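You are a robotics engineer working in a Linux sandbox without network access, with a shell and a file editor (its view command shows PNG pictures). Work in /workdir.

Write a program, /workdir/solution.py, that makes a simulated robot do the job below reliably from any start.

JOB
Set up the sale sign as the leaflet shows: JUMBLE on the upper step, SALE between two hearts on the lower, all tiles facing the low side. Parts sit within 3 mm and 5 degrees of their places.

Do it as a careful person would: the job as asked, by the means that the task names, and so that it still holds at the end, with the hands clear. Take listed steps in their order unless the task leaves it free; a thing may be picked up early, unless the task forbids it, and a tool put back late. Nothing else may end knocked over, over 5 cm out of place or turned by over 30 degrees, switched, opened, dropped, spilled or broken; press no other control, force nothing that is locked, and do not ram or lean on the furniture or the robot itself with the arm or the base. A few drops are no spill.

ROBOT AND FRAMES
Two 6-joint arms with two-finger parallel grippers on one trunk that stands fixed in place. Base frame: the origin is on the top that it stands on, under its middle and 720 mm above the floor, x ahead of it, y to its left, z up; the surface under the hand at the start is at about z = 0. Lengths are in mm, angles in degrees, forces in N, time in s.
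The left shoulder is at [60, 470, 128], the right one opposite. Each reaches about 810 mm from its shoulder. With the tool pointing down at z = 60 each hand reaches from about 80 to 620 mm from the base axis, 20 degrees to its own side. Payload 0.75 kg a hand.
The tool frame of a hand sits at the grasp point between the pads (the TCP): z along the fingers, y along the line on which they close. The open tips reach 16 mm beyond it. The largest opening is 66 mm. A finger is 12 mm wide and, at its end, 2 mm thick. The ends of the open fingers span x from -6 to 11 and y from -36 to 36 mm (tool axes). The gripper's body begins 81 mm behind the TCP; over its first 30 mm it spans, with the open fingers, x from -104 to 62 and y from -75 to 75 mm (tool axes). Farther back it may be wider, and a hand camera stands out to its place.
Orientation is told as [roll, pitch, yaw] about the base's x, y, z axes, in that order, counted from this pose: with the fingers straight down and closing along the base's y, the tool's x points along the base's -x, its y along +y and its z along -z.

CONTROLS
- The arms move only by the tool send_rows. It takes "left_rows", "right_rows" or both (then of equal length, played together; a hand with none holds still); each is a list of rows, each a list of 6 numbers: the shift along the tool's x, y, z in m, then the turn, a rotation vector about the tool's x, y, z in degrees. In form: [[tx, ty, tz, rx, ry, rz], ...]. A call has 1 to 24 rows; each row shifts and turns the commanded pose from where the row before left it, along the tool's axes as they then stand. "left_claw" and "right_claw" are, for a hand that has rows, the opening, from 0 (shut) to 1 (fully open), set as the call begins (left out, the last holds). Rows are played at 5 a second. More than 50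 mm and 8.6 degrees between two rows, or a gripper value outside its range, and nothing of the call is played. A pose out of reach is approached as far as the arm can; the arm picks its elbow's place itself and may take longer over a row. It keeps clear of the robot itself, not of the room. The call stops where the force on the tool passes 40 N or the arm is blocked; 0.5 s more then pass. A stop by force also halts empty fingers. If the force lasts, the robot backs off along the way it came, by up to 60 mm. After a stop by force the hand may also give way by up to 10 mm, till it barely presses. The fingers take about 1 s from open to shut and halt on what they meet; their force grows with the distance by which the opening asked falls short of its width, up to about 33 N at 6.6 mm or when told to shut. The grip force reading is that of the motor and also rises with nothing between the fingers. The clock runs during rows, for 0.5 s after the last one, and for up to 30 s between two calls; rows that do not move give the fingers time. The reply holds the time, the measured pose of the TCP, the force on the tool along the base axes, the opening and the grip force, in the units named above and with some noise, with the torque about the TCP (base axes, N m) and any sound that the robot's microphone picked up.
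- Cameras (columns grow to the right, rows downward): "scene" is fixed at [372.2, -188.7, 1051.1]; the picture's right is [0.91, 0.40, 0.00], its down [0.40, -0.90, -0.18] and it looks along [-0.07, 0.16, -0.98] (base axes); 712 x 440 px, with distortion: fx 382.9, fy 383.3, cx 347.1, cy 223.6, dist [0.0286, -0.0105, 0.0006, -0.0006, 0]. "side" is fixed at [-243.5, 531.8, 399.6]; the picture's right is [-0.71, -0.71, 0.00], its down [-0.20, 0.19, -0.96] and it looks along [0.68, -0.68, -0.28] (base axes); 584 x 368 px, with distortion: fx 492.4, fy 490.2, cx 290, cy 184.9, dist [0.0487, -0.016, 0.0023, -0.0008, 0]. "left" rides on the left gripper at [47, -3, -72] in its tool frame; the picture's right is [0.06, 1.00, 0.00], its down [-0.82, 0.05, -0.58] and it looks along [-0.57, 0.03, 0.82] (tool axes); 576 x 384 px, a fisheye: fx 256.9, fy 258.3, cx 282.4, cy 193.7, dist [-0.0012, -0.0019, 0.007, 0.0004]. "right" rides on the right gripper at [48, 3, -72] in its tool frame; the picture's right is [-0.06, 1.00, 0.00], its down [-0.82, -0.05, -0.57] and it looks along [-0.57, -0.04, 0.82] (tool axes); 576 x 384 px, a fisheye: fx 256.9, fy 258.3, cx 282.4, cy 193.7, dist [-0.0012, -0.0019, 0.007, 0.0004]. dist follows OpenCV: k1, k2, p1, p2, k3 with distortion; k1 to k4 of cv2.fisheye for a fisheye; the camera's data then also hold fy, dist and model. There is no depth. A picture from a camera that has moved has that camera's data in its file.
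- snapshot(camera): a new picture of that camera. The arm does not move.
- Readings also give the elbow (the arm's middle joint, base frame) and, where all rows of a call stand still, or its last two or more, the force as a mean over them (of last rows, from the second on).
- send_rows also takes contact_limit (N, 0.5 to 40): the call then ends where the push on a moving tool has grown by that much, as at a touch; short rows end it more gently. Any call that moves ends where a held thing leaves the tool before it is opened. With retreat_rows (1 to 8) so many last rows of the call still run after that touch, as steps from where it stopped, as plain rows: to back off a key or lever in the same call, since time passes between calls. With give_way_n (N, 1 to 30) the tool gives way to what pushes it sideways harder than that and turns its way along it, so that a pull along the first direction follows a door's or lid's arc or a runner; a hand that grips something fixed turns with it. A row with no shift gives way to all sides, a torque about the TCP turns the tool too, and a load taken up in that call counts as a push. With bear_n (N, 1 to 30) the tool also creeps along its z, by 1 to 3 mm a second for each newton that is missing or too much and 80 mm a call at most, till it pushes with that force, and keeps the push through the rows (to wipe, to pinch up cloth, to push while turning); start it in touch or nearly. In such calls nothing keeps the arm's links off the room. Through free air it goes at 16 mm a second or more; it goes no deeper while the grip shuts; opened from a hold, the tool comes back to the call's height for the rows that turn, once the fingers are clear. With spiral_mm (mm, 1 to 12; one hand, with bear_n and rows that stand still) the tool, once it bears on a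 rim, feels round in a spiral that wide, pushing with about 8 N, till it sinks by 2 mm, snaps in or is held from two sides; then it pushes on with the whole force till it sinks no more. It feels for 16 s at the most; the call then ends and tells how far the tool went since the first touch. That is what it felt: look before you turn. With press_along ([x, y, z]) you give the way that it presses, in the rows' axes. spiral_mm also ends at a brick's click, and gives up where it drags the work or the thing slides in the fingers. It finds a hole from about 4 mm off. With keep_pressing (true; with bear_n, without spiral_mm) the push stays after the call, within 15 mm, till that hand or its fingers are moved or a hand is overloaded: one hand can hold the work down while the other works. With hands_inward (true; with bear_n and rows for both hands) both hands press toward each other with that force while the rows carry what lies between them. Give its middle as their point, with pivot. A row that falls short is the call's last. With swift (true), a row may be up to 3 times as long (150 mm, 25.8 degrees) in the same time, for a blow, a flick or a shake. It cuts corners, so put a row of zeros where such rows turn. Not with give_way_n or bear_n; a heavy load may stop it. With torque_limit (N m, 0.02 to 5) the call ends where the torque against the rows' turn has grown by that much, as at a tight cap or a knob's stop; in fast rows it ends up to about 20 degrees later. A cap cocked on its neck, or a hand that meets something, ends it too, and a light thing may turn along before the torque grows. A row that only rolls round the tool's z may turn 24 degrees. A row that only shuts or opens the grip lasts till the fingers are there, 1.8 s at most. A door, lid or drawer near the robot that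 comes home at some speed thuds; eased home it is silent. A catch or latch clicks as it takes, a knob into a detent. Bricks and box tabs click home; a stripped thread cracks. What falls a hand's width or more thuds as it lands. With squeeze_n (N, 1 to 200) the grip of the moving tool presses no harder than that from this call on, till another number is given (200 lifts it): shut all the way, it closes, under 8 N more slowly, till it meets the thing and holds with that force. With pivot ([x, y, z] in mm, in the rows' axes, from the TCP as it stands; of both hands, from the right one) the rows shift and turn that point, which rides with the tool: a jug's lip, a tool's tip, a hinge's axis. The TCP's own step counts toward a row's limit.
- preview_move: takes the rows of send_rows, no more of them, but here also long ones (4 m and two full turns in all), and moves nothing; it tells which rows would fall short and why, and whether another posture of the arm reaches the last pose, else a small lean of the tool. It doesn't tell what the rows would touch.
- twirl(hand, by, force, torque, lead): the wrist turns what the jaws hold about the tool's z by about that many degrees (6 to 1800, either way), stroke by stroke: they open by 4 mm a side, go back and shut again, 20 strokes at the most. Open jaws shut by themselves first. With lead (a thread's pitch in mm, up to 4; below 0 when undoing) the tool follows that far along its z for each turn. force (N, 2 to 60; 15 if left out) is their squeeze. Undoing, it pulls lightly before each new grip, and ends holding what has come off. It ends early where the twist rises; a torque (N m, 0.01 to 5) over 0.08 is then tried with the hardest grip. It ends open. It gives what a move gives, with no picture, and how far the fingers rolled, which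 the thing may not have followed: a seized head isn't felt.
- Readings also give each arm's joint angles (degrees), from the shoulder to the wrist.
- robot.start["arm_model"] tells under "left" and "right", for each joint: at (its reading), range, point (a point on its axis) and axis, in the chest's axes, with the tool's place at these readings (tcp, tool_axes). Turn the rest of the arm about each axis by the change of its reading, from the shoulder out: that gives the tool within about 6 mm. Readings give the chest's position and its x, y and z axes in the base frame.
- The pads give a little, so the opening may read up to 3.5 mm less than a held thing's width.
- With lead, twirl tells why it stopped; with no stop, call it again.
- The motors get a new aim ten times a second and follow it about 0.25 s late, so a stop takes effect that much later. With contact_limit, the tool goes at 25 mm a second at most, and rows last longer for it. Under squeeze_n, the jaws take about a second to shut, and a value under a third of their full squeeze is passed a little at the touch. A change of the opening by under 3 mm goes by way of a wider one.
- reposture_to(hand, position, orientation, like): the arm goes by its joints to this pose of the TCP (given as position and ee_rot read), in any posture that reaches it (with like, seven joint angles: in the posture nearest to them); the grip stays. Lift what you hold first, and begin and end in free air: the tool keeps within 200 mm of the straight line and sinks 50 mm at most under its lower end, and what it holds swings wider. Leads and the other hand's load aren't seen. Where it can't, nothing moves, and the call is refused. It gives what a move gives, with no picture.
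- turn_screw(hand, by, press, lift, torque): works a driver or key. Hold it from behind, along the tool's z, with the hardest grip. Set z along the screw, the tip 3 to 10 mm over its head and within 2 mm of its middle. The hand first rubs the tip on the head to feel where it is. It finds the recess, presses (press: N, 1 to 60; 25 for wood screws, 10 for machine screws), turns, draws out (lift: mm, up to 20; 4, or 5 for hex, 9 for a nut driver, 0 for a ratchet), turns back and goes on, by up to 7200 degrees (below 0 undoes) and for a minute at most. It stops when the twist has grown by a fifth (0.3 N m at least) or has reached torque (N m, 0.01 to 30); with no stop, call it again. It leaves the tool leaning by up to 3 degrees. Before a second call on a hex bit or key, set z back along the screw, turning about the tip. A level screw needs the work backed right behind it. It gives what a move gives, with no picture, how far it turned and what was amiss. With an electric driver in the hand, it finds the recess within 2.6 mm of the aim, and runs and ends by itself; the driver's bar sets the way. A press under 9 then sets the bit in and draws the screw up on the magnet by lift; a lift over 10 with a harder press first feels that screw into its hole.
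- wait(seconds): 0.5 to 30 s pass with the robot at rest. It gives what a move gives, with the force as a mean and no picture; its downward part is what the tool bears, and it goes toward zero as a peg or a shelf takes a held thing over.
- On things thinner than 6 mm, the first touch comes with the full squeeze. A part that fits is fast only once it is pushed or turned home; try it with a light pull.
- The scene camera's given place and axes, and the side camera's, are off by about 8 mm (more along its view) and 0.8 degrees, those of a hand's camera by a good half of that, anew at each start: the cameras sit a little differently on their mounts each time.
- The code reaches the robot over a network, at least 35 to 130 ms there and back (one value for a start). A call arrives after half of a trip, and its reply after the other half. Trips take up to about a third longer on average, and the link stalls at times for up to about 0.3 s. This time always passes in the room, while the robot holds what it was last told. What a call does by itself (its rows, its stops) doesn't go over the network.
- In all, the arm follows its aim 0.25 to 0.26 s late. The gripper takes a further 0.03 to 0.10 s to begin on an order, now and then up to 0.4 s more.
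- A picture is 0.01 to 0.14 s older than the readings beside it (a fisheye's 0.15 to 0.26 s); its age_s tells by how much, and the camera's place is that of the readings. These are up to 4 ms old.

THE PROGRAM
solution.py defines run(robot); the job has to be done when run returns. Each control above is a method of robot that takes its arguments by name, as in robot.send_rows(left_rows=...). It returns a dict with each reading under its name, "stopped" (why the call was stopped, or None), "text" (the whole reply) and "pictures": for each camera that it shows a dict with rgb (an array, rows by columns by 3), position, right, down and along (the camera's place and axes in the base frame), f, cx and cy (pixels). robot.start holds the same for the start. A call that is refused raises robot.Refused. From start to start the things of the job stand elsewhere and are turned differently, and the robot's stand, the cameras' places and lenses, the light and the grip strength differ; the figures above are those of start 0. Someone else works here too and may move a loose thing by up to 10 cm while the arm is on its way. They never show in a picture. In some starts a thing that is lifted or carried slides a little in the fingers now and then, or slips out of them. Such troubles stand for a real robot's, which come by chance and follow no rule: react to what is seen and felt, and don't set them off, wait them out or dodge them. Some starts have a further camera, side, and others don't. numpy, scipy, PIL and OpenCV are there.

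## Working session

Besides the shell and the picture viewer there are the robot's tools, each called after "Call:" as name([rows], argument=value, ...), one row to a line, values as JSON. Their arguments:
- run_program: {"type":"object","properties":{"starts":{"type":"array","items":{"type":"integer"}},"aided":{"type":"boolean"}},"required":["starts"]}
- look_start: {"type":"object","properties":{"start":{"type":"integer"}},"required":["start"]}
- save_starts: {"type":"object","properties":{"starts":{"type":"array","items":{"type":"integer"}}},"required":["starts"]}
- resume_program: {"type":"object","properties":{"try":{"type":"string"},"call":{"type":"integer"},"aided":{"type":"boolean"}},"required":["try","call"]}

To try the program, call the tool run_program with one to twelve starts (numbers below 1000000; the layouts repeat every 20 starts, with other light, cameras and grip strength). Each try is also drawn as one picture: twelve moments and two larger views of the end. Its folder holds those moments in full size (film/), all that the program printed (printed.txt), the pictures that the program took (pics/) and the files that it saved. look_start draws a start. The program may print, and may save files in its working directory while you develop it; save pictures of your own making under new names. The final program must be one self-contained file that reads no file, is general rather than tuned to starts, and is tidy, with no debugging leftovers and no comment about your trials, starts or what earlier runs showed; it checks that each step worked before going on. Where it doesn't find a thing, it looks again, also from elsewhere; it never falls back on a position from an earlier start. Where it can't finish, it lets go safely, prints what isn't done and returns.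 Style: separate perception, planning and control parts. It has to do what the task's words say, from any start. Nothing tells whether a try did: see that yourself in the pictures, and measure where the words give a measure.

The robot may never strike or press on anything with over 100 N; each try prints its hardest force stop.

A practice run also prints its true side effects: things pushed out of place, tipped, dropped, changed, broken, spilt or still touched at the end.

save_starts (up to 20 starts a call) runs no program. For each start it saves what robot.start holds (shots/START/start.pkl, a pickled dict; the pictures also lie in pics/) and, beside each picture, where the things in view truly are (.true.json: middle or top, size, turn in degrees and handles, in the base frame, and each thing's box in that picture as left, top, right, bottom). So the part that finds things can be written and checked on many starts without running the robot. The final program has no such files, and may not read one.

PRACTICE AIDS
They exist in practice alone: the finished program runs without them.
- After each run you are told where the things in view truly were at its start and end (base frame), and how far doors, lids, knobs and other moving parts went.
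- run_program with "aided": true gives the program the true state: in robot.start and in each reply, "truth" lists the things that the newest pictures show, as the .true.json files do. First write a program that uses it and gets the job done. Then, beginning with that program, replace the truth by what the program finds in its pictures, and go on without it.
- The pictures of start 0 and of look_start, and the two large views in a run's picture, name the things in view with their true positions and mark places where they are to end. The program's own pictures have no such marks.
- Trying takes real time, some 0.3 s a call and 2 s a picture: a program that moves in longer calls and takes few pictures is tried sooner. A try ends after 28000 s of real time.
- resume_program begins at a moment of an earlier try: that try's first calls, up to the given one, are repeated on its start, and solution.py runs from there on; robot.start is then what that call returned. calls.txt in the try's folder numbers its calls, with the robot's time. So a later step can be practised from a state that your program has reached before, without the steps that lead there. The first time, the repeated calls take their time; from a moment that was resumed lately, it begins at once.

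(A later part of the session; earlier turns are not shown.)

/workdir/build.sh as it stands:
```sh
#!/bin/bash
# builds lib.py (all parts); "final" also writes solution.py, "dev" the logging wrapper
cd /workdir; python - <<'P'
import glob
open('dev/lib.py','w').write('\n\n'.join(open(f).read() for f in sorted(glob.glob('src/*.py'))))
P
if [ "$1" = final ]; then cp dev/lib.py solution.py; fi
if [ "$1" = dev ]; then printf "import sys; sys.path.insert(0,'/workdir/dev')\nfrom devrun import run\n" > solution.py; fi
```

Call:
run_program(starts=[126,127,129,130,132,133,134,135,136,120,121,122])

```text
start 126: the program ran to its end; ended at 683 s after 460 calls; force stops 0; side effects: none; picture: runs/013_start126/film.png
truly, at the start (base frame, mm): red letter tile middle [535.0, 104.0, 42.0], turned -67.0 degrees; orange letter tile middle [410.0, -413.0, 42.0], turned 57.0 degrees; yellow letter tile middle [355.0, -328.0, 42.0], turned -95.0 degrees; green letter tile middle [480.0, 195.0, 42.0], turned -86.0 degrees; blue letter tile middle [280.0, -346.0, 42.0], turned -39.0 degrees; purple letter tile middle [270.0, 108.0, 42.0], turned -106.0 degrees; heart tile middle [326.0, 194.0, 42.0], turned -70.0 degrees; teal letter tile middle [355.0, 108.0, 42.0], turned -78.0 degrees; pink letter tile middle [480.0, -415.0, 42.0], turned -99.0 degrees; blue letter tile middle [525.0, -328.0, 42.0], turned -100.0 degrees; purple letter tile middle [440.0, 108.0, 42.0], turned -72.0 degrees; heart tile middle [395.0, 195.0, 42.0], turned -91.0 degrees; stepped sign stand middle [367.0, -110.0, 51.0], turned -90.0 degrees; cream job board middle [395.0, -110.0, 6.0], turned -90.0 degrees; brown letter tile middle [440.0, -328.0, 42.0], turned -78.0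 degrees; grey letter tile middle [310.0, -415.0, 42.0], turned -91.0 degrees
truly, at the end (base frame, mm): red letter tile middle [395.0, 10.0, 106.0], turned -90.0 degrees; orange letter tile middle [395.0, -38.0, 106.0], turned -90.0 degrees; yellow letter tile middle [395.0, -86.0, 106.0], turned -90.0 degrees; green letter tile middle [395.0, -135.0, 106.0], turned -90.0 degrees; blue letter tile middle [395.0, -182.0, 106.0], turned -90.0 degrees; purple letter tile middle [339.0, -182.0, 56.0], turned -90.0 degrees; heart tile middle [339.0, 10.0, 56.0], turned -90.0 degrees; teal letter tile middle [339.0, -38.0, 56.0], turned -90.0 degrees; pink letter tile middle [339.0, -86.0, 56.0], turned -90.0 degrees; blue letter tile middle [339.0, -134.0, 56.0], turned -90.0 degrees; purple letter tile middle [395.0, -230.0, 106.0], turned -90.0 degrees; heart tile middle [339.0, -230.0, 56.0], turned -90.0 degrees; grey letter tile middle [310.0, -415.0, 42.0], turned -91.0 degrees; brown letter tile middle [440.0, -328.0, 42.0], turned -78.0 degrees; stepped sign stand middle [367.0, -110.0, 51.0], turned -90.0 degrees; cream job board middle [395.0, -110.0, 6.0], turned -90.0 degrees
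The sign is set up.

start 127: the program ran to its end; ended at 674 s after 453 calls; force stops 0; side effects: none; picture: runs/013_start127/film.png
truly, at the start (base frame, mm): red letter tile middle [507.0, 96.0, 42.0], turned -152.0 degrees; orange letter tile middle [395.0, -415.0, 42.0], turned -88.0 degrees; yellow letter tile middle [355.0, -328.0, 42.0], turned -95.0 degrees; green letter tile middle [464.0, 181.0, 42.0], turned 55.0 degrees; blue letter tile middle [270.0, -328.0, 42.0], turned -85.0 degrees; purple letter tile middle [270.0, 108.0, 42.0], turned -106.0 degrees; heart tile middle [310.0, 195.0, 42.0], turned -108.0 degrees; teal letter tile middle [355.0, 108.0, 42.0], turned -78.0 degrees; pink letter tile middle [480.0, -415.0, 42.0], turned -99.0 degrees; blue letter tile middle [505.0, -319.0, 42.0], turned 84.0 degrees; purple letter tile middle [440.0, 108.0, 42.0], turned -72.0 degrees; heart tile middle [395.0, 195.0, 42.0], turned -91.0 degrees; stepped sign stand middle [368.0, -110.0, 51.0], turned -90.0 degrees; cream job board middle [395.0, -110.0, 6.0], turned -90.0 degrees; brown letter tile middle [440.0, -328.0, 42.0], turned -78.0 degrees; grey letter tile middle [310.0, -415.0, 42.0], turned -91.0 degrees
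truly, at the end (base frame, mm): red letter tile middle [395.0, 10.0, 106.0], turned -90.0 degrees; orange letter tile middle [395.0, -38.0, 106.0], turned -90.0 degrees; yellow letter tile middle [395.0, -86.0, 106.0], turned -90.0 degrees; green letter tile middle [395.0, -134.0, 106.0], turned -91.0 degrees; blue letter tile middle [395.0, -182.0, 106.0], turned -90.0 degrees; purple letter tile middle [339.0, -182.0, 56.0], turned -90.0 degrees; heart tile middle [339.0, -230.0, 56.0], turned -90.0 degrees; teal letter tile middle [339.0, -38.0, 56.0], turned -90.0 degrees; pink letter tile middle [339.0, -86.0, 56.0], turned -90.0 degrees; blue letter tile middle [339.0, -134.0, 56.0], turned -90.0 degrees; purple letter tile middle [395.0, -230.0, 106.0], turned -90.0 degrees; heart tile middle [339.0, 10.0, 56.0], turned -90.0 degrees; grey letter tile middle [310.0, -415.0, 42.0], turned -91.0 degrees; brown letter tile middle [440.0, -328.0, 42.0], turned -78.0 degrees; stepped sign stand middle [367.0, -110.0, 51.0], turned -90.0 degrees; cream job board middle [395.0, -110.0, 6.0], turned -90.0 degrees
The sign is set up.

start 129: the program ran to its end; ended at 672 s after 473 calls; force stops 0; side effects: none; picture: runs/013_start129/film.png
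truly, at the start (base frame, mm): red letter tile middle [525.0, 58.0, 42.0], turned -99.0 degrees; orange letter tile middle [395.0, -465.0, 42.0], turned -88.0 degrees; yellow letter tile middle [355.0, -378.0, 42.0], turned -95.0 degrees; green letter tile middle [480.0, 145.0, 42.0], turned -86.0 degrees; blue letter tile middle [270.0, -378.0, 42.0], turned -85.0 degrees; purple letter tile middle [252.0, 72.0, 42.0], turned 150.0 degrees; heart tile middle [310.0, 145.0, 42.0], turned -108.0 degrees; teal letter tile middle [345.0, 66.0, 42.0], turned 29.0 degrees; pink letter tile middle [477.0, -450.0, 42.0], turned 75.0 degrees; blue letter tile middle [525.0, -378.0, 42.0], turned -100.0 degrees; purple letter tile middle [422.0, 52.0, 42.0], turned -41.0 degrees; heart tile middle [395.0, 145.0, 42.0], turned -91.0 degrees; stepped sign stand middle [367.0, -160.0, 51.0], turned -90.0 degrees; cream job board middle [395.0, -160.0, 6.0], turned -90.0 degrees; brown letter tile middle [440.0, -378.0, 42.0], turned -78.0 degrees; grey letter tile middle [310.0, -465.0, 42.0], turned -91.0 degrees
truly, at the end (base frame, mm): red letter tile middle [395.0, -40.0, 106.0], turned -90.0 degrees; orange letter tile middle [395.0, -88.0, 106.0], turned -90.0 degrees; yellow letter tile middle [395.0, -136.0, 106.0], turned -90.0 degrees; green letter tile middle [395.0, -184.0, 106.0], turned -90.0 degrees; blue letter tile middle [395.0, -232.0, 106.0], turned -90.0 degrees; purple letter tile middle [339.0, -232.0, 56.0], turned -90.0 degrees; heart tile middle [339.0, -280.0, 56.0], turned -90.0 degrees; teal letter tile middle [339.0, -88.0, 56.0], turned -90.0 degrees; pink letter tile middle [339.0, -136.0, 56.0], turned -90.0 degrees; blue letter tile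 middle [339.0, -185.0, 56.0], turned -90.0 degrees; purple letter tile middle [395.0, -280.0, 106.0], turned -90.0 degrees; heart tile middle [339.0, -40.0, 56.0], turned -90.0 degrees; grey letter tile middle [310.0, -465.0, 42.0], turned -91.0 degrees; brown letter tile middle [440.0, -378.0, 42.0], turned -78.0 degrees; stepped sign stand middle [367.0, -160.0, 51.0], turned -90.0 degrees; cream job board middle [395.0, -160.0, 6.0], turned -90.0 degrees
The sign is set up.

start 130: the program ran to its end; ended at 659 s after 455 calls; force stops 0; side effects: none; picture: runs/013_start130/film.png
truly, at the start (base frame, mm): red letter tile middle [525.0, 108.0, 42.0], turned -99.0 degrees; orange letter tile middle [395.0, -415.0, 42.0], turned -88.0 degrees; yellow letter tile middle [361.0, -348.0, 42.0], turned 53.0 degrees; green letter tile middle [480.0, 195.0, 42.0], turned -86.0 degrees; blue letter tile middle [251.0, -339.0, 42.0], turned -31.0 degrees; purple letter tile middle [270.0, 108.0, 42.0], turned -106.0 degrees; heart tile middle [311.0, 208.0, 42.0], turned -174.0 degrees; teal letter tile middle [355.0, 108.0, 42.0], turned -78.0 degrees; pink letter tile middle [472.0, -429.0, 42.0], turned -126.0 degrees; blue letter tile middle [512.0, -349.0, 42.0], turned -64.0 degrees; purple letter tile middle [440.0, 108.0, 42.0], turned -72.0 degrees; heart tile middle [394.0, 213.0, 42.0], turned -146.0 degrees; stepped sign stand middle [367.0, -110.0, 51.0], turned -90.0 degrees; cream job board middle [395.0, -110.0, 6.0], turned -90.0 degrees; brown letter tile middle [440.0, -328.0, 42.0], turned -78.0 degrees; grey letter tile middle [310.0, -415.0, 42.0], turned -91.0 degrees
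truly, at the end (base frame, mm): red letter tile middle [395.0, 10.0, 106.0], turned -90.0 degrees; orange letter tile middle [395.0, -38.0, 106.0], turned -90.0 degrees; yellow letter tile middle [395.0, -86.0, 106.0], turned -90.0 degrees; green letter tile middle [395.0, -134.0, 106.0], turned -90.0 degrees; blue letter tile middle [395.0, -182.0, 106.0], turned -90.0 degrees; purple letter tile middle [339.0, -182.0, 56.0], turned -90.0 degrees; heart tile middle [339.0, 10.0, 56.0], turned -90.0 degrees; teal letter tile middle [339.0, -38.0, 56.0], turned -90.0 degrees; pink letter tile middle [339.0, -87.0, 56.0], turned -90.0 degrees; blue letter tile middle [339.0, -134.0, 56.0], turned -90.0 degrees; purple letter tile middle [395.0, -231.0, 106.0], turned -90.0 degrees; heart tile middle [339.0, -230.0, 56.0], turned -90.0 degrees; grey letter tile middle [310.0, -415.0, 42.0], turned -91.0 degrees; brown letter tile middle [440.0, -328.0, 42.0], turned -78.0 degrees; stepped sign stand middle [367.0, -110.0, 51.0], turned -90.0 degrees; cream job board middle [395.0, -110.0, 6.0], turned -90.0 degrees
The sign is set up.

start 132: the program ran to its end; ended at 623 s after 420 calls; force stops 0; side effects: none; picture: runs/013_start132/film.png
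truly, at the start (base frame, mm): red letter tile middle [475.0, 58.0, 42.0], turned -99.0 degrees; orange letter tile middle [339.0, -447.0, 42.0], turned -92.0 degrees; yellow letter tile middle [305.0, -378.0, 42.0], turned -95.0 degrees; green letter tile middle [430.0, 145.0, 42.0], turned -86.0 degrees; blue letter tile middle [220.0, -378.0, 42.0], turned -85.0 degrees; purple letter tile middle [220.0, 58.0, 42.0], turned -106.0 degrees; heart tile middle [248.0, 143.0, 42.0], turned -109.0 degrees; teal letter tile middle [305.0, 58.0, 42.0], turned -78.0 degrees; pink letter tile middle [437.0, -454.0, 42.0], turned 30.0 degrees; blue letter tile middle [475.0, -378.0, 42.0], turned -100.0 degrees; purple letter tile middle [390.0, 58.0, 42.0], turned -72.0 degrees; heart tile middle [345.0, 145.0, 42.0], turned -91.0 degrees; stepped sign stand middle [317.0, -160.0, 51.0], turned -90.0 degrees; cream job board middle [345.0, -160.0, 6.0], turned -90.0 degrees; brown letter tile middle [390.0, -378.0, 42.0], turned -78.0 degrees; sale sign leaflet middle [644.0, -179.0, 133.0], turned -90.0 degrees
truly, at the end (base frame, mm): red letter tile middle [345.0, -40.0, 106.0], turned -90.0 degrees; orange letter tile middle [345.0, -88.0, 106.0], turned -90.0 degrees; yellow letter tile middle [345.0, -136.0, 106.0], turned -90.0 degrees; green letter tile middle [345.0, -184.0, 106.0], turned -90.0 degrees; blue letter tile middle [345.0, -232.0, 106.0], turned -90.0 degrees; purple letter tile middle [289.0, -232.0, 56.0], turned -90.0 degrees; heart tile middle [289.0, -280.0, 56.0], turned -90.0 degrees; teal letter tile middle [289.0, -88.0, 56.0], turned -90.0 degrees; pink letter tile middle [289.0, -136.0, 56.0], turned -90.0 degrees; blue letter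 tile middle [289.0, -184.0, 56.0], turned -90.0 degrees; purple letter tile middle [345.0, -280.0, 106.0], turned -90.0 degrees; heart tile middle [289.0, -40.0, 56.0], turned -90.0 degrees; grey letter tile middle [260.0, -465.0, 42.0], turned -91.0 degrees; brown letter tile middle [390.0, -378.0, 42.0], turned -78.0 degrees; stepped sign stand middle [317.0, -160.0, 51.0], turned -90.0 degrees; cream job board middle [345.0, -160.0, 6.0], turned -90.0 degrees
The sign is set up.

start 133: the program ran to its end; ended at 686 s after 465 calls; force stops 0; side effects: none; picture: runs/013_start133/film.png
truly, at the start (base frame, mm): red letter tile middle [525.0, 108.0, 42.0], turned -99.0 degrees; orange letter tile middle [395.0, -415.0, 42.0], turned -88.0 degrees; yellow letter tile middle [355.0, -328.0, 42.0], turned -95.0 degrees; green letter tile middle [480.0, 195.0, 42.0], turned -86.0 degrees; blue letter tile middle [270.0, -328.0, 42.0], turned -85.0 degrees; purple letter tile middle [288.0, 124.0, 42.0], turned 0.0 degrees; heart tile middle [313.0, 182.0, 42.0], turned 77.0 degrees; teal letter tile middle [355.0, 108.0, 42.0], turned -78.0 degrees; pink letter tile middle [472.0, -434.0, 42.0], turned 47.0 degrees; blue letter tile middle [525.0, -328.0, 42.0], turned -100.0 degrees; purple letter tile middle [440.0, 108.0, 42.0], turned -72.0 degrees; heart tile middle [395.0, 195.0, 42.0], turned -91.0 degrees; stepped sign stand middle [367.0, -110.0, 51.0], turned -90.0 degrees; cream job board middle [395.0, -110.0, 6.0], turned -90.0 degrees; brown letter tile middle [440.0, -328.0, 42.0], turned -78.0 degrees; grey letter tile middle [310.0, -415.0, 42.0], turned -91.0 degrees
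truly, at the end (base frame, mm): red letter tile middle [395.0, 10.0, 106.0], turned -90.0 degrees; orange letter tile middle [395.0, -39.0, 106.0], turned -90.0 degrees; yellow letter tile middle [395.0, -86.0, 106.0], turned -90.0 degrees; green letter tile middle [395.0, -134.0, 106.0], turned -90.0 degrees; blue letter tile middle [395.0, -182.0, 106.0], turned -90.0 degrees; purple letter tile middle [339.0, -182.0, 56.0], turned -90.0 degrees; heart tile middle [339.0, 10.0, 56.0], turned -90.0 degrees; teal letter tile middle [339.0, -39.0, 56.0], turned -89.0 degrees; pink letter tile middle [339.0, -86.0, 56.0], turned -90.0 degrees; blue letter tile middle [339.0, -134.0, 56.0], turned -90.0 degrees; purple letter tile middle [395.0, -230.0, 106.0], turned -90.0 degrees; heart tile middle [339.0, -230.0, 56.0], turned -90.0 degrees; grey letter tile middle [310.0, -415.0, 42.0], turned -91.0 degrees; brown letter tile middle [440.0, -328.0, 42.0], turned -78.0 degrees; stepped sign stand middle [367.0, -110.0, 51.0], turned -90.0 degrees; cream job board middle [395.0, -110.0, 6.0], turned -90.0 degrees
The sign is set up.

start 134: the program ran to its end; ended at 692 s after 458 calls; force stops 0; side effects: none; picture: runs/013_start134/film.png
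truly, at the start (base frame, mm): red letter tile middle [475.0, 108.0, 42.0], turned -99.0 degrees; orange letter tile middle [345.0, -415.0, 42.0], turned -88.0 degrees; yellow letter tile middle [305.0, -328.0, 42.0], turned -95.0 degrees; green letter tile middle [430.0, 179.0, 42.0], turned -144.0 degrees; blue letter tile middle [220.0, -328.0, 42.0], turned -85.0 degrees; purple letter tile middle [203.0, 93.0, 42.0], turned 129.0 degrees; heart tile middle [260.0, 195.0, 42.0], turned -108.0 degrees; teal letter tile middle [305.0, 108.0, 42.0], turned -78.0 degrees; pink letter tile middle [430.0, -415.0, 42.0], turned -99.0 degrees; blue letter tile middle [475.0, -328.0, 42.0], turned -100.0 degrees; purple letter tile middle [390.0, 108.0, 42.0], turned -72.0 degrees; heart tile middle [330.0, 175.0, 42.0], turned 53.0 degrees; stepped sign stand middle [317.0, -110.0, 51.0], turned -90.0 degrees; cream job board middle [345.0, -110.0, 6.0], turned -90.0 degrees; brown letter tile middle [390.0, -328.0, 42.0], turned -78.0 degrees; grey letter tile middle [260.0, -415.0, 42.0], turned -91.0 degrees
truly, at the end (base frame, mm): red letter tile middle [345.0, 10.0, 106.0], turned -90.0 degrees; orange letter tile middle [345.0, -38.0, 106.0], turned -90.0 degrees; yellow letter tile middle [345.0, -86.0, 106.0], turned -90.0 degrees; green letter tile middle [345.0, -134.0, 106.0], turned -90.0 degrees; blue letter tile middle [345.0, -182.0, 106.0], turned -90.0 degrees; purple letter tile middle [289.0, -182.0, 56.0], turned -90.0 degrees; heart tile middle [289.0, -230.0, 56.0], turned -90.0 degrees; teal letter tile middle [289.0, -38.0, 56.0], turned -90.0 degrees; pink letter tile middle [289.0, -86.0, 56.0], turned -90.0 degrees; blue letter tile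 middle [289.0, -134.0, 56.0], turned -90.0 degrees; purple letter tile middle [345.0, -230.0, 106.0], turned -90.0 degrees; heart tile middle [289.0, 10.0, 56.0], turned -90.0 degrees; grey letter tile middle [260.0, -415.0, 42.0], turned -91.0 degrees; brown letter tile middle [390.0, -328.0, 42.0], turned -78.0 degrees; stepped sign stand middle [317.0, -110.0, 51.0], turned -90.0 degrees; cream job board middle [345.0, -110.0, 6.0], turned -90.0 degrees
The sign is set up.

start 135: the program ran to its end; ended at 662 s after 448 calls; force stops 0; side effects: none; picture: runs/013_start135/film.png
truly, at the start (base frame, mm): red letter tile middle [525.0, 108.0, 42.0], turned -99.0 degrees; orange letter tile middle [395.0, -415.0, 42.0], turned -88.0 degrees; yellow letter tile middle [355.0, -328.0, 42.0], turned -95.0 degrees; green letter tile middle [480.0, 195.0, 42.0], turned -86.0 degrees; blue letter tile middle [266.0, -346.0, 42.0], turned -100.0 degrees; purple letter tile middle [270.0, 108.0, 42.0], turned -106.0 degrees; heart tile middle [310.0, 195.0, 42.0], turned -108.0 degrees; teal letter tile middle [340.0, 98.0, 42.0], turned 41.0 degrees; pink letter tile middle [470.0, -412.0, 42.0], turned -2.0 degrees; blue letter tile middle [525.0, -328.0, 42.0], turned -100.0 degrees; purple letter tile middle [440.0, 108.0, 42.0], turned -72.0 degrees; heart tile middle [395.0, 195.0, 42.0], turned -91.0 degrees; stepped sign stand middle [367.0, -110.0, 51.0], turned -90.0 degrees; cream job board middle [395.0, -110.0, 6.0], turned -90.0 degrees; brown letter tile middle [440.0, -328.0, 42.0], turned -78.0 degrees; grey letter tile middle [310.0, -415.0, 42.0], turned -91.0 degrees
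truly, at the end (base frame, mm): red letter tile middle [394.0, 9.0, 106.0], turned -91.0 degrees; orange letter tile middle [395.0, -39.0, 106.0], turned -90.0 degrees; yellow letter tile middle [395.0, -87.0, 106.0], turned -90.0 degrees; green letter tile middle [395.0, -134.0, 106.0], turned -90.0 degrees; blue letter tile middle [394.0, -183.0, 106.0], turned -90.0 degrees; purple letter tile middle [339.0, -183.0, 56.0], turned -90.0 degrees; heart tile middle [339.0, -231.0, 56.0], turned -90.0 degrees; teal letter tile middle [339.0, -39.0, 56.0], turned -90.0 degrees; pink letter tile middle [339.0, -87.0, 56.0], turned -90.0 degrees; blue letter tile middle [339.0, -135.0, 56.0], turned -90.0 degrees; purple letter tile middle [395.0, -230.0, 106.0], turned -90.0 degrees; heart tile middle [338.0, 10.0, 56.0], turned -90.0 degrees; grey letter tile middle [310.0, -415.0, 42.0], turned -91.0 degrees; brown letter tile middle [440.0, -328.0, 42.0], turned -78.0 degrees; stepped sign stand middle [367.0, -111.0, 51.0], turned -90.0 degrees; cream job board middle [395.0, -110.0, 6.0], turned -90.0 degrees
The sign is set up.

start 136: the program ran to its end; ended at 715 s after 463 calls; force stops 0; side effects: none; picture: runs/013_start136/film.png
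truly, at the start (base frame, mm): red letter tile middle [475.0, 108.0, 42.0], turned -99.0 degrees; orange letter tile middle [345.0, -415.0, 42.0], turned -88.0 degrees; yellow letter tile middle [305.0, -328.0, 42.0], turned -95.0 degrees; green letter tile middle [430.0, 195.0, 42.0], turned -86.0 degrees; blue letter tile middle [220.0, -328.0, 42.0], turned -85.0 degrees; purple letter tile middle [220.0, 108.0, 42.0], turned -106.0 degrees; heart tile middle [260.0, 195.0, 42.0], turned -108.0 degrees; teal letter tile middle [305.0, 108.0, 42.0], turned -78.0 degrees; pink letter tile middle [430.0, -415.0, 42.0], turned -99.0 degrees; blue letter tile middle [486.0, -322.0, 42.0], turned 35.0 degrees; purple letter tile middle [390.0, 108.0, 42.0], turned -72.0 degrees; heart tile middle [345.0, 195.0, 42.0], turned -91.0 degrees; stepped sign stand middle [317.0, -110.0, 51.0], turned -90.0 degrees; cream job board middle [345.0, -110.0, 6.0], turned -90.0 degrees; brown letter tile middle [390.0, -328.0, 42.0], turned -78.0 degrees; sale sign leaflet middle [640.0, -110.0, 133.0], turned -90.0 degrees
truly, at the end (base frame, mm): red letter tile middle [345.0, 10.0, 106.0], turned -90.0 degrees; orange letter tile middle [345.0, -38.0, 106.0], turned -90.0 degrees; yellow letter tile middle [345.0, -86.0, 106.0], turned -90.0 degrees; green letter tile middle [345.0, -134.0, 106.0], turned -90.0 degrees; blue letter tile middle [345.0, -183.0, 106.0], turned -90.0 degrees; purple letter tile middle [289.0, -182.0, 56.0], turned -90.0 degrees; heart tile middle [289.0, -230.0, 56.0], turned -90.0 degrees; teal letter tile middle [289.0, -39.0, 56.0], turned -90.0 degrees; pink letter tile middle [289.0, -86.0, 56.0], turned -90.0 degrees; blue letter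 tile middle [289.0, -134.0, 56.0], turned -90.0 degrees; purple letter tile middle [345.0, -230.0, 106.0], turned -90.0 degrees; heart tile middle [289.0, 10.0, 56.0], turned -90.0 degrees; grey letter tile middle [260.0, -415.0, 42.0], turned -91.0 degrees; brown letter tile middle [390.0, -328.0, 42.0], turned -78.0 degrees; stepped sign stand middle [317.0, -110.0, 51.0], turned -90.0 degrees; cream job board middle [345.0, -110.0, 6.0], turned -90.0 degrees
The sign is set up.

start 120: the program ran to its end; ended at 678 s after 460 calls; force stops 0; side effects: none; picture: runs/013_start120/film.png
truly, at the start (base frame, mm): red letter tile middle [475.0, 108.0, 42.0], turned -99.0 degrees; orange letter tile middle [345.0, -415.0, 42.0], turned -88.0 degrees; yellow letter tile middle [308.0, -314.0, 42.0], turned -68.0 degrees; green letter tile middle [430.0, 195.0, 42.0], turned -86.0 degrees; blue letter tile middle [237.0, -319.0, 42.0], turned 16.0 degrees; purple letter tile middle [220.0, 108.0, 42.0], turned -106.0 degrees; heart tile middle [260.0, 195.0, 42.0], turned -108.0 degrees; teal letter tile middle [308.0, 125.0, 42.0], turned 25.0 degrees; pink letter tile middle [430.0, -415.0, 42.0], turned -99.0 degrees; blue letter tile middle [475.0, -328.0, 42.0], turned -100.0 degrees; purple letter tile middle [390.0, 108.0, 42.0], turned -72.0 degrees; heart tile middle [357.0, 207.0, 42.0], turned 136.0 degrees; stepped sign stand middle [317.0, -110.0, 51.0], turned -90.0 degrees; cream job board middle [345.0, -110.0, 6.0], turned -90.0 degrees; brown letter tile middle [390.0, -328.0, 42.0], turned -78.0 degrees; grey letter tile middle [260.0, -415.0, 42.0], turned -91.0 degrees
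truly, at the end (base frame, mm): red letter tile middle [345.0, 10.0, 106.0], turned -90.0 degrees; orange letter tile middle [345.0, -38.0, 106.0], turned -90.0 degrees; yellow letter tile middle [345.0, -86.0, 106.0], turned -90.0 degrees; green letter tile middle [345.0, -134.0, 106.0], turned -90.0 degrees; blue letter tile middle [345.0, -182.0, 106.0], turned -90.0 degrees; purple letter tile middle [289.0, -182.0, 56.0], turned -90.0 degrees; heart tile middle [289.0, 10.0, 56.0], turned -90.0 degrees; teal letter tile middle [289.0, -38.0, 56.0], turned -90.0 degrees; pink letter tile middle [289.0, -86.0, 56.0], turned -90.0 degrees; blue letter tile middle [289.0, -134.0, 56.0], turned -90.0 degrees; purple letter tile middle [345.0, -230.0, 106.0], turned -90.0 degrees; heart tile middle [289.0, -230.0, 56.0], turned -90.0 degrees; grey letter tile middle [260.0, -415.0, 42.0], turned -91.0 degrees; brown letter tile middle [390.0, -328.0, 42.0], turned -78.0 degrees; stepped sign stand middle [317.0, -110.0, 51.0], turned -90.0 degrees; cream job board middle [345.0, -110.0, 6.0], turned -90.0 degrees
truly, parts that move: brown mailer right front ear turns from 90 (shut) to 0 (open) degrees: -0 at the start, -0 to -0 on the way, -0 at the end
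The sign is set up.

start 121: the program ran to its end; ended at 658 s after 453 calls; force stops 0; side effects: none; picture: runs/013_start121/film.png
truly, at the start (base frame, mm): red letter tile middle [488.0, 119.0, 42.0], turned 79.0 degrees; orange letter tile middle [345.0, -415.0, 42.0], turned -88.0 degrees; yellow letter tile middle [313.0, -345.0, 42.0], turned -178.0 degrees; green letter tile middle [430.0, 195.0, 42.0], turned -86.0 degrees; blue letter tile middle [220.0, -328.0, 42.0], turned -85.0 degrees; purple letter tile middle [220.0, 108.0, 42.0], turned -106.0 degrees; heart tile middle [260.0, 195.0, 42.0], turned -108.0 degrees; teal letter tile middle [305.0, 108.0, 42.0], turned -78.0 degrees; pink letter tile middle [430.0, -415.0, 42.0], turned -99.0 degrees; blue letter tile middle [475.0, -328.0, 42.0], turned -100.0 degrees; purple letter tile middle [371.0, 106.0, 42.0], turned -172.0 degrees; heart tile middle [345.0, 195.0, 42.0], turned -91.0 degrees; stepped sign stand middle [317.0, -110.0, 51.0], turned -90.0 degrees; cream job board middle [345.0, -110.0, 6.0], turned -90.0 degrees; brown letter tile middle [390.0, -328.0, 42.0], turned -78.0 degrees; grey letter tile middle [260.0, -415.0, 42.0], turned -91.0 degrees
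truly, at the end (base frame, mm): red letter tile middle [345.0, 10.0, 106.0], turned -90.0 degrees; orange letter tile middle [345.0, -38.0, 106.0], turned -90.0 degrees; yellow letter tile middle [345.0, -86.0, 106.0], turned -90.0 degrees; green letter tile middle [345.0, -134.0, 106.0], turned -90.0 degrees; blue letter tile middle [345.0, -182.0, 106.0], turned -90.0 degrees; purple letter tile middle [289.0, -182.0, 56.0], turned -90.0 degrees; heart tile middle [289.0, -230.0, 56.0], turned -90.0 degrees; teal letter tile middle [289.0, -39.0, 56.0], turned -90.0 degrees; pink letter tile middle [289.0, -86.0, 56.0], turned -90.0 degrees; blue letter tile middle [289.0, -134.0, 56.0], turned -90.0 degrees; purple letter tile middle [345.0, -230.0, 106.0], turned -90.0 degrees; heart tile middle [289.0, 10.0, 56.0], turned -90.0 degrees; grey letter tile middle [260.0, -415.0, 42.0], turned -91.0 degrees; brown letter tile middle [390.0, -328.0, 42.0], turned -78.0 degrees; stepped sign stand middle [317.0, -110.0, 51.0], turned -90.0 degrees; cream job board middle [345.0, -110.0, 6.0], turned -90.0 degrees
The sign is set up.

start 122: the program ran to its end; ended at 659 s after 445 calls; force stops 0; side effects: none; picture: runs/013_start122/film.png
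truly, at the start (base frame, mm): red letter tile middle [525.0, 58.0, 42.0], turned -99.0 degrees; orange letter tile middle [395.0, -465.0, 42.0], turned -88.0 degrees; yellow letter tile middle [347.0, -364.0, 42.0], turned 110.0 degrees; green letter tile middle [480.0, 145.0, 42.0], turned -86.0 degrees; blue letter tile middle [270.0, -378.0, 42.0], turned -85.0 degrees; purple letter tile middle [270.0, 58.0, 42.0], turned -106.0 degrees; heart tile middle [310.0, 145.0, 42.0], turned -108.0 degrees; teal letter tile middle [355.0, 58.0, 42.0], turned -78.0 degrees; pink letter tile middle [480.0, -465.0, 42.0], turned -99.0 degrees; blue letter tile middle [525.0, -378.0, 42.0], turned -100.0 degrees; purple letter tile middle [440.0, 58.0, 42.0], turned -72.0 degrees; heart tile middle [395.0, 145.0, 42.0], turned -91.0 degrees; stepped sign stand middle [367.0, -160.0, 51.0], turned -90.0 degrees; cream job board middle [395.0, -160.0, 6.0], turned -90.0 degrees; brown letter tile middle [440.0, -378.0, 42.0], turned -78.0 degrees; sale sign leaflet middle [690.0, -160.0, 133.0], turned -90.0 degrees
truly, at the end (base frame, mm): red letter tile middle [395.0, -40.0, 106.0], turned -90.0 degrees; orange letter tile middle [395.0, -88.0, 106.0], turned -90.0 degrees; yellow letter tile middle [395.0, -136.0, 106.0], turned -90.0 degrees; green letter tile middle [395.0, -185.0, 106.0], turned -90.0 degrees; blue letter tile middle [395.0, -232.0, 106.0], turned -90.0 degrees; purple letter tile middle [339.0, -232.0, 56.0], turned -90.0 degrees; heart tile middle [339.0, -280.0, 56.0], turned -90.0 degrees; teal letter tile middle [339.0, -88.0, 56.0], turned -90.0 degrees; pink letter tile middle [339.0, -137.0, 56.0], turned -90.0 degrees; blue letter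 tile middle [339.0, -184.0, 56.0], turned -90.0 degrees; purple letter tile middle [395.0, -280.0, 106.0], turned -90.0 degrees; heart tile middle [339.0, -40.0, 56.0], turned -89.0 degrees; grey letter tile middle [310.0, -465.0, 42.0], turned -91.0 degrees; brown letter tile middle [440.0, -378.0, 42.0], turned -78.0 degrees; stepped sign stand middle [367.0, -160.0, 51.0], turned -90.0 degrees; cream job board middle [395.0, -160.0, 6.0], turned -90.0 degrees
The sign is set up.
```

```bash
cd /workdir && cp solution.py dev/solution_013.py && echo '{"limit":1100,"drop":0.25,"move":0.12,"stand":0.3,"stand_at":[2,12],"drops":3}' > dev/faults.json && rm -f dev/faults.off && ./build.sh dev
```

```text
(no output)
```

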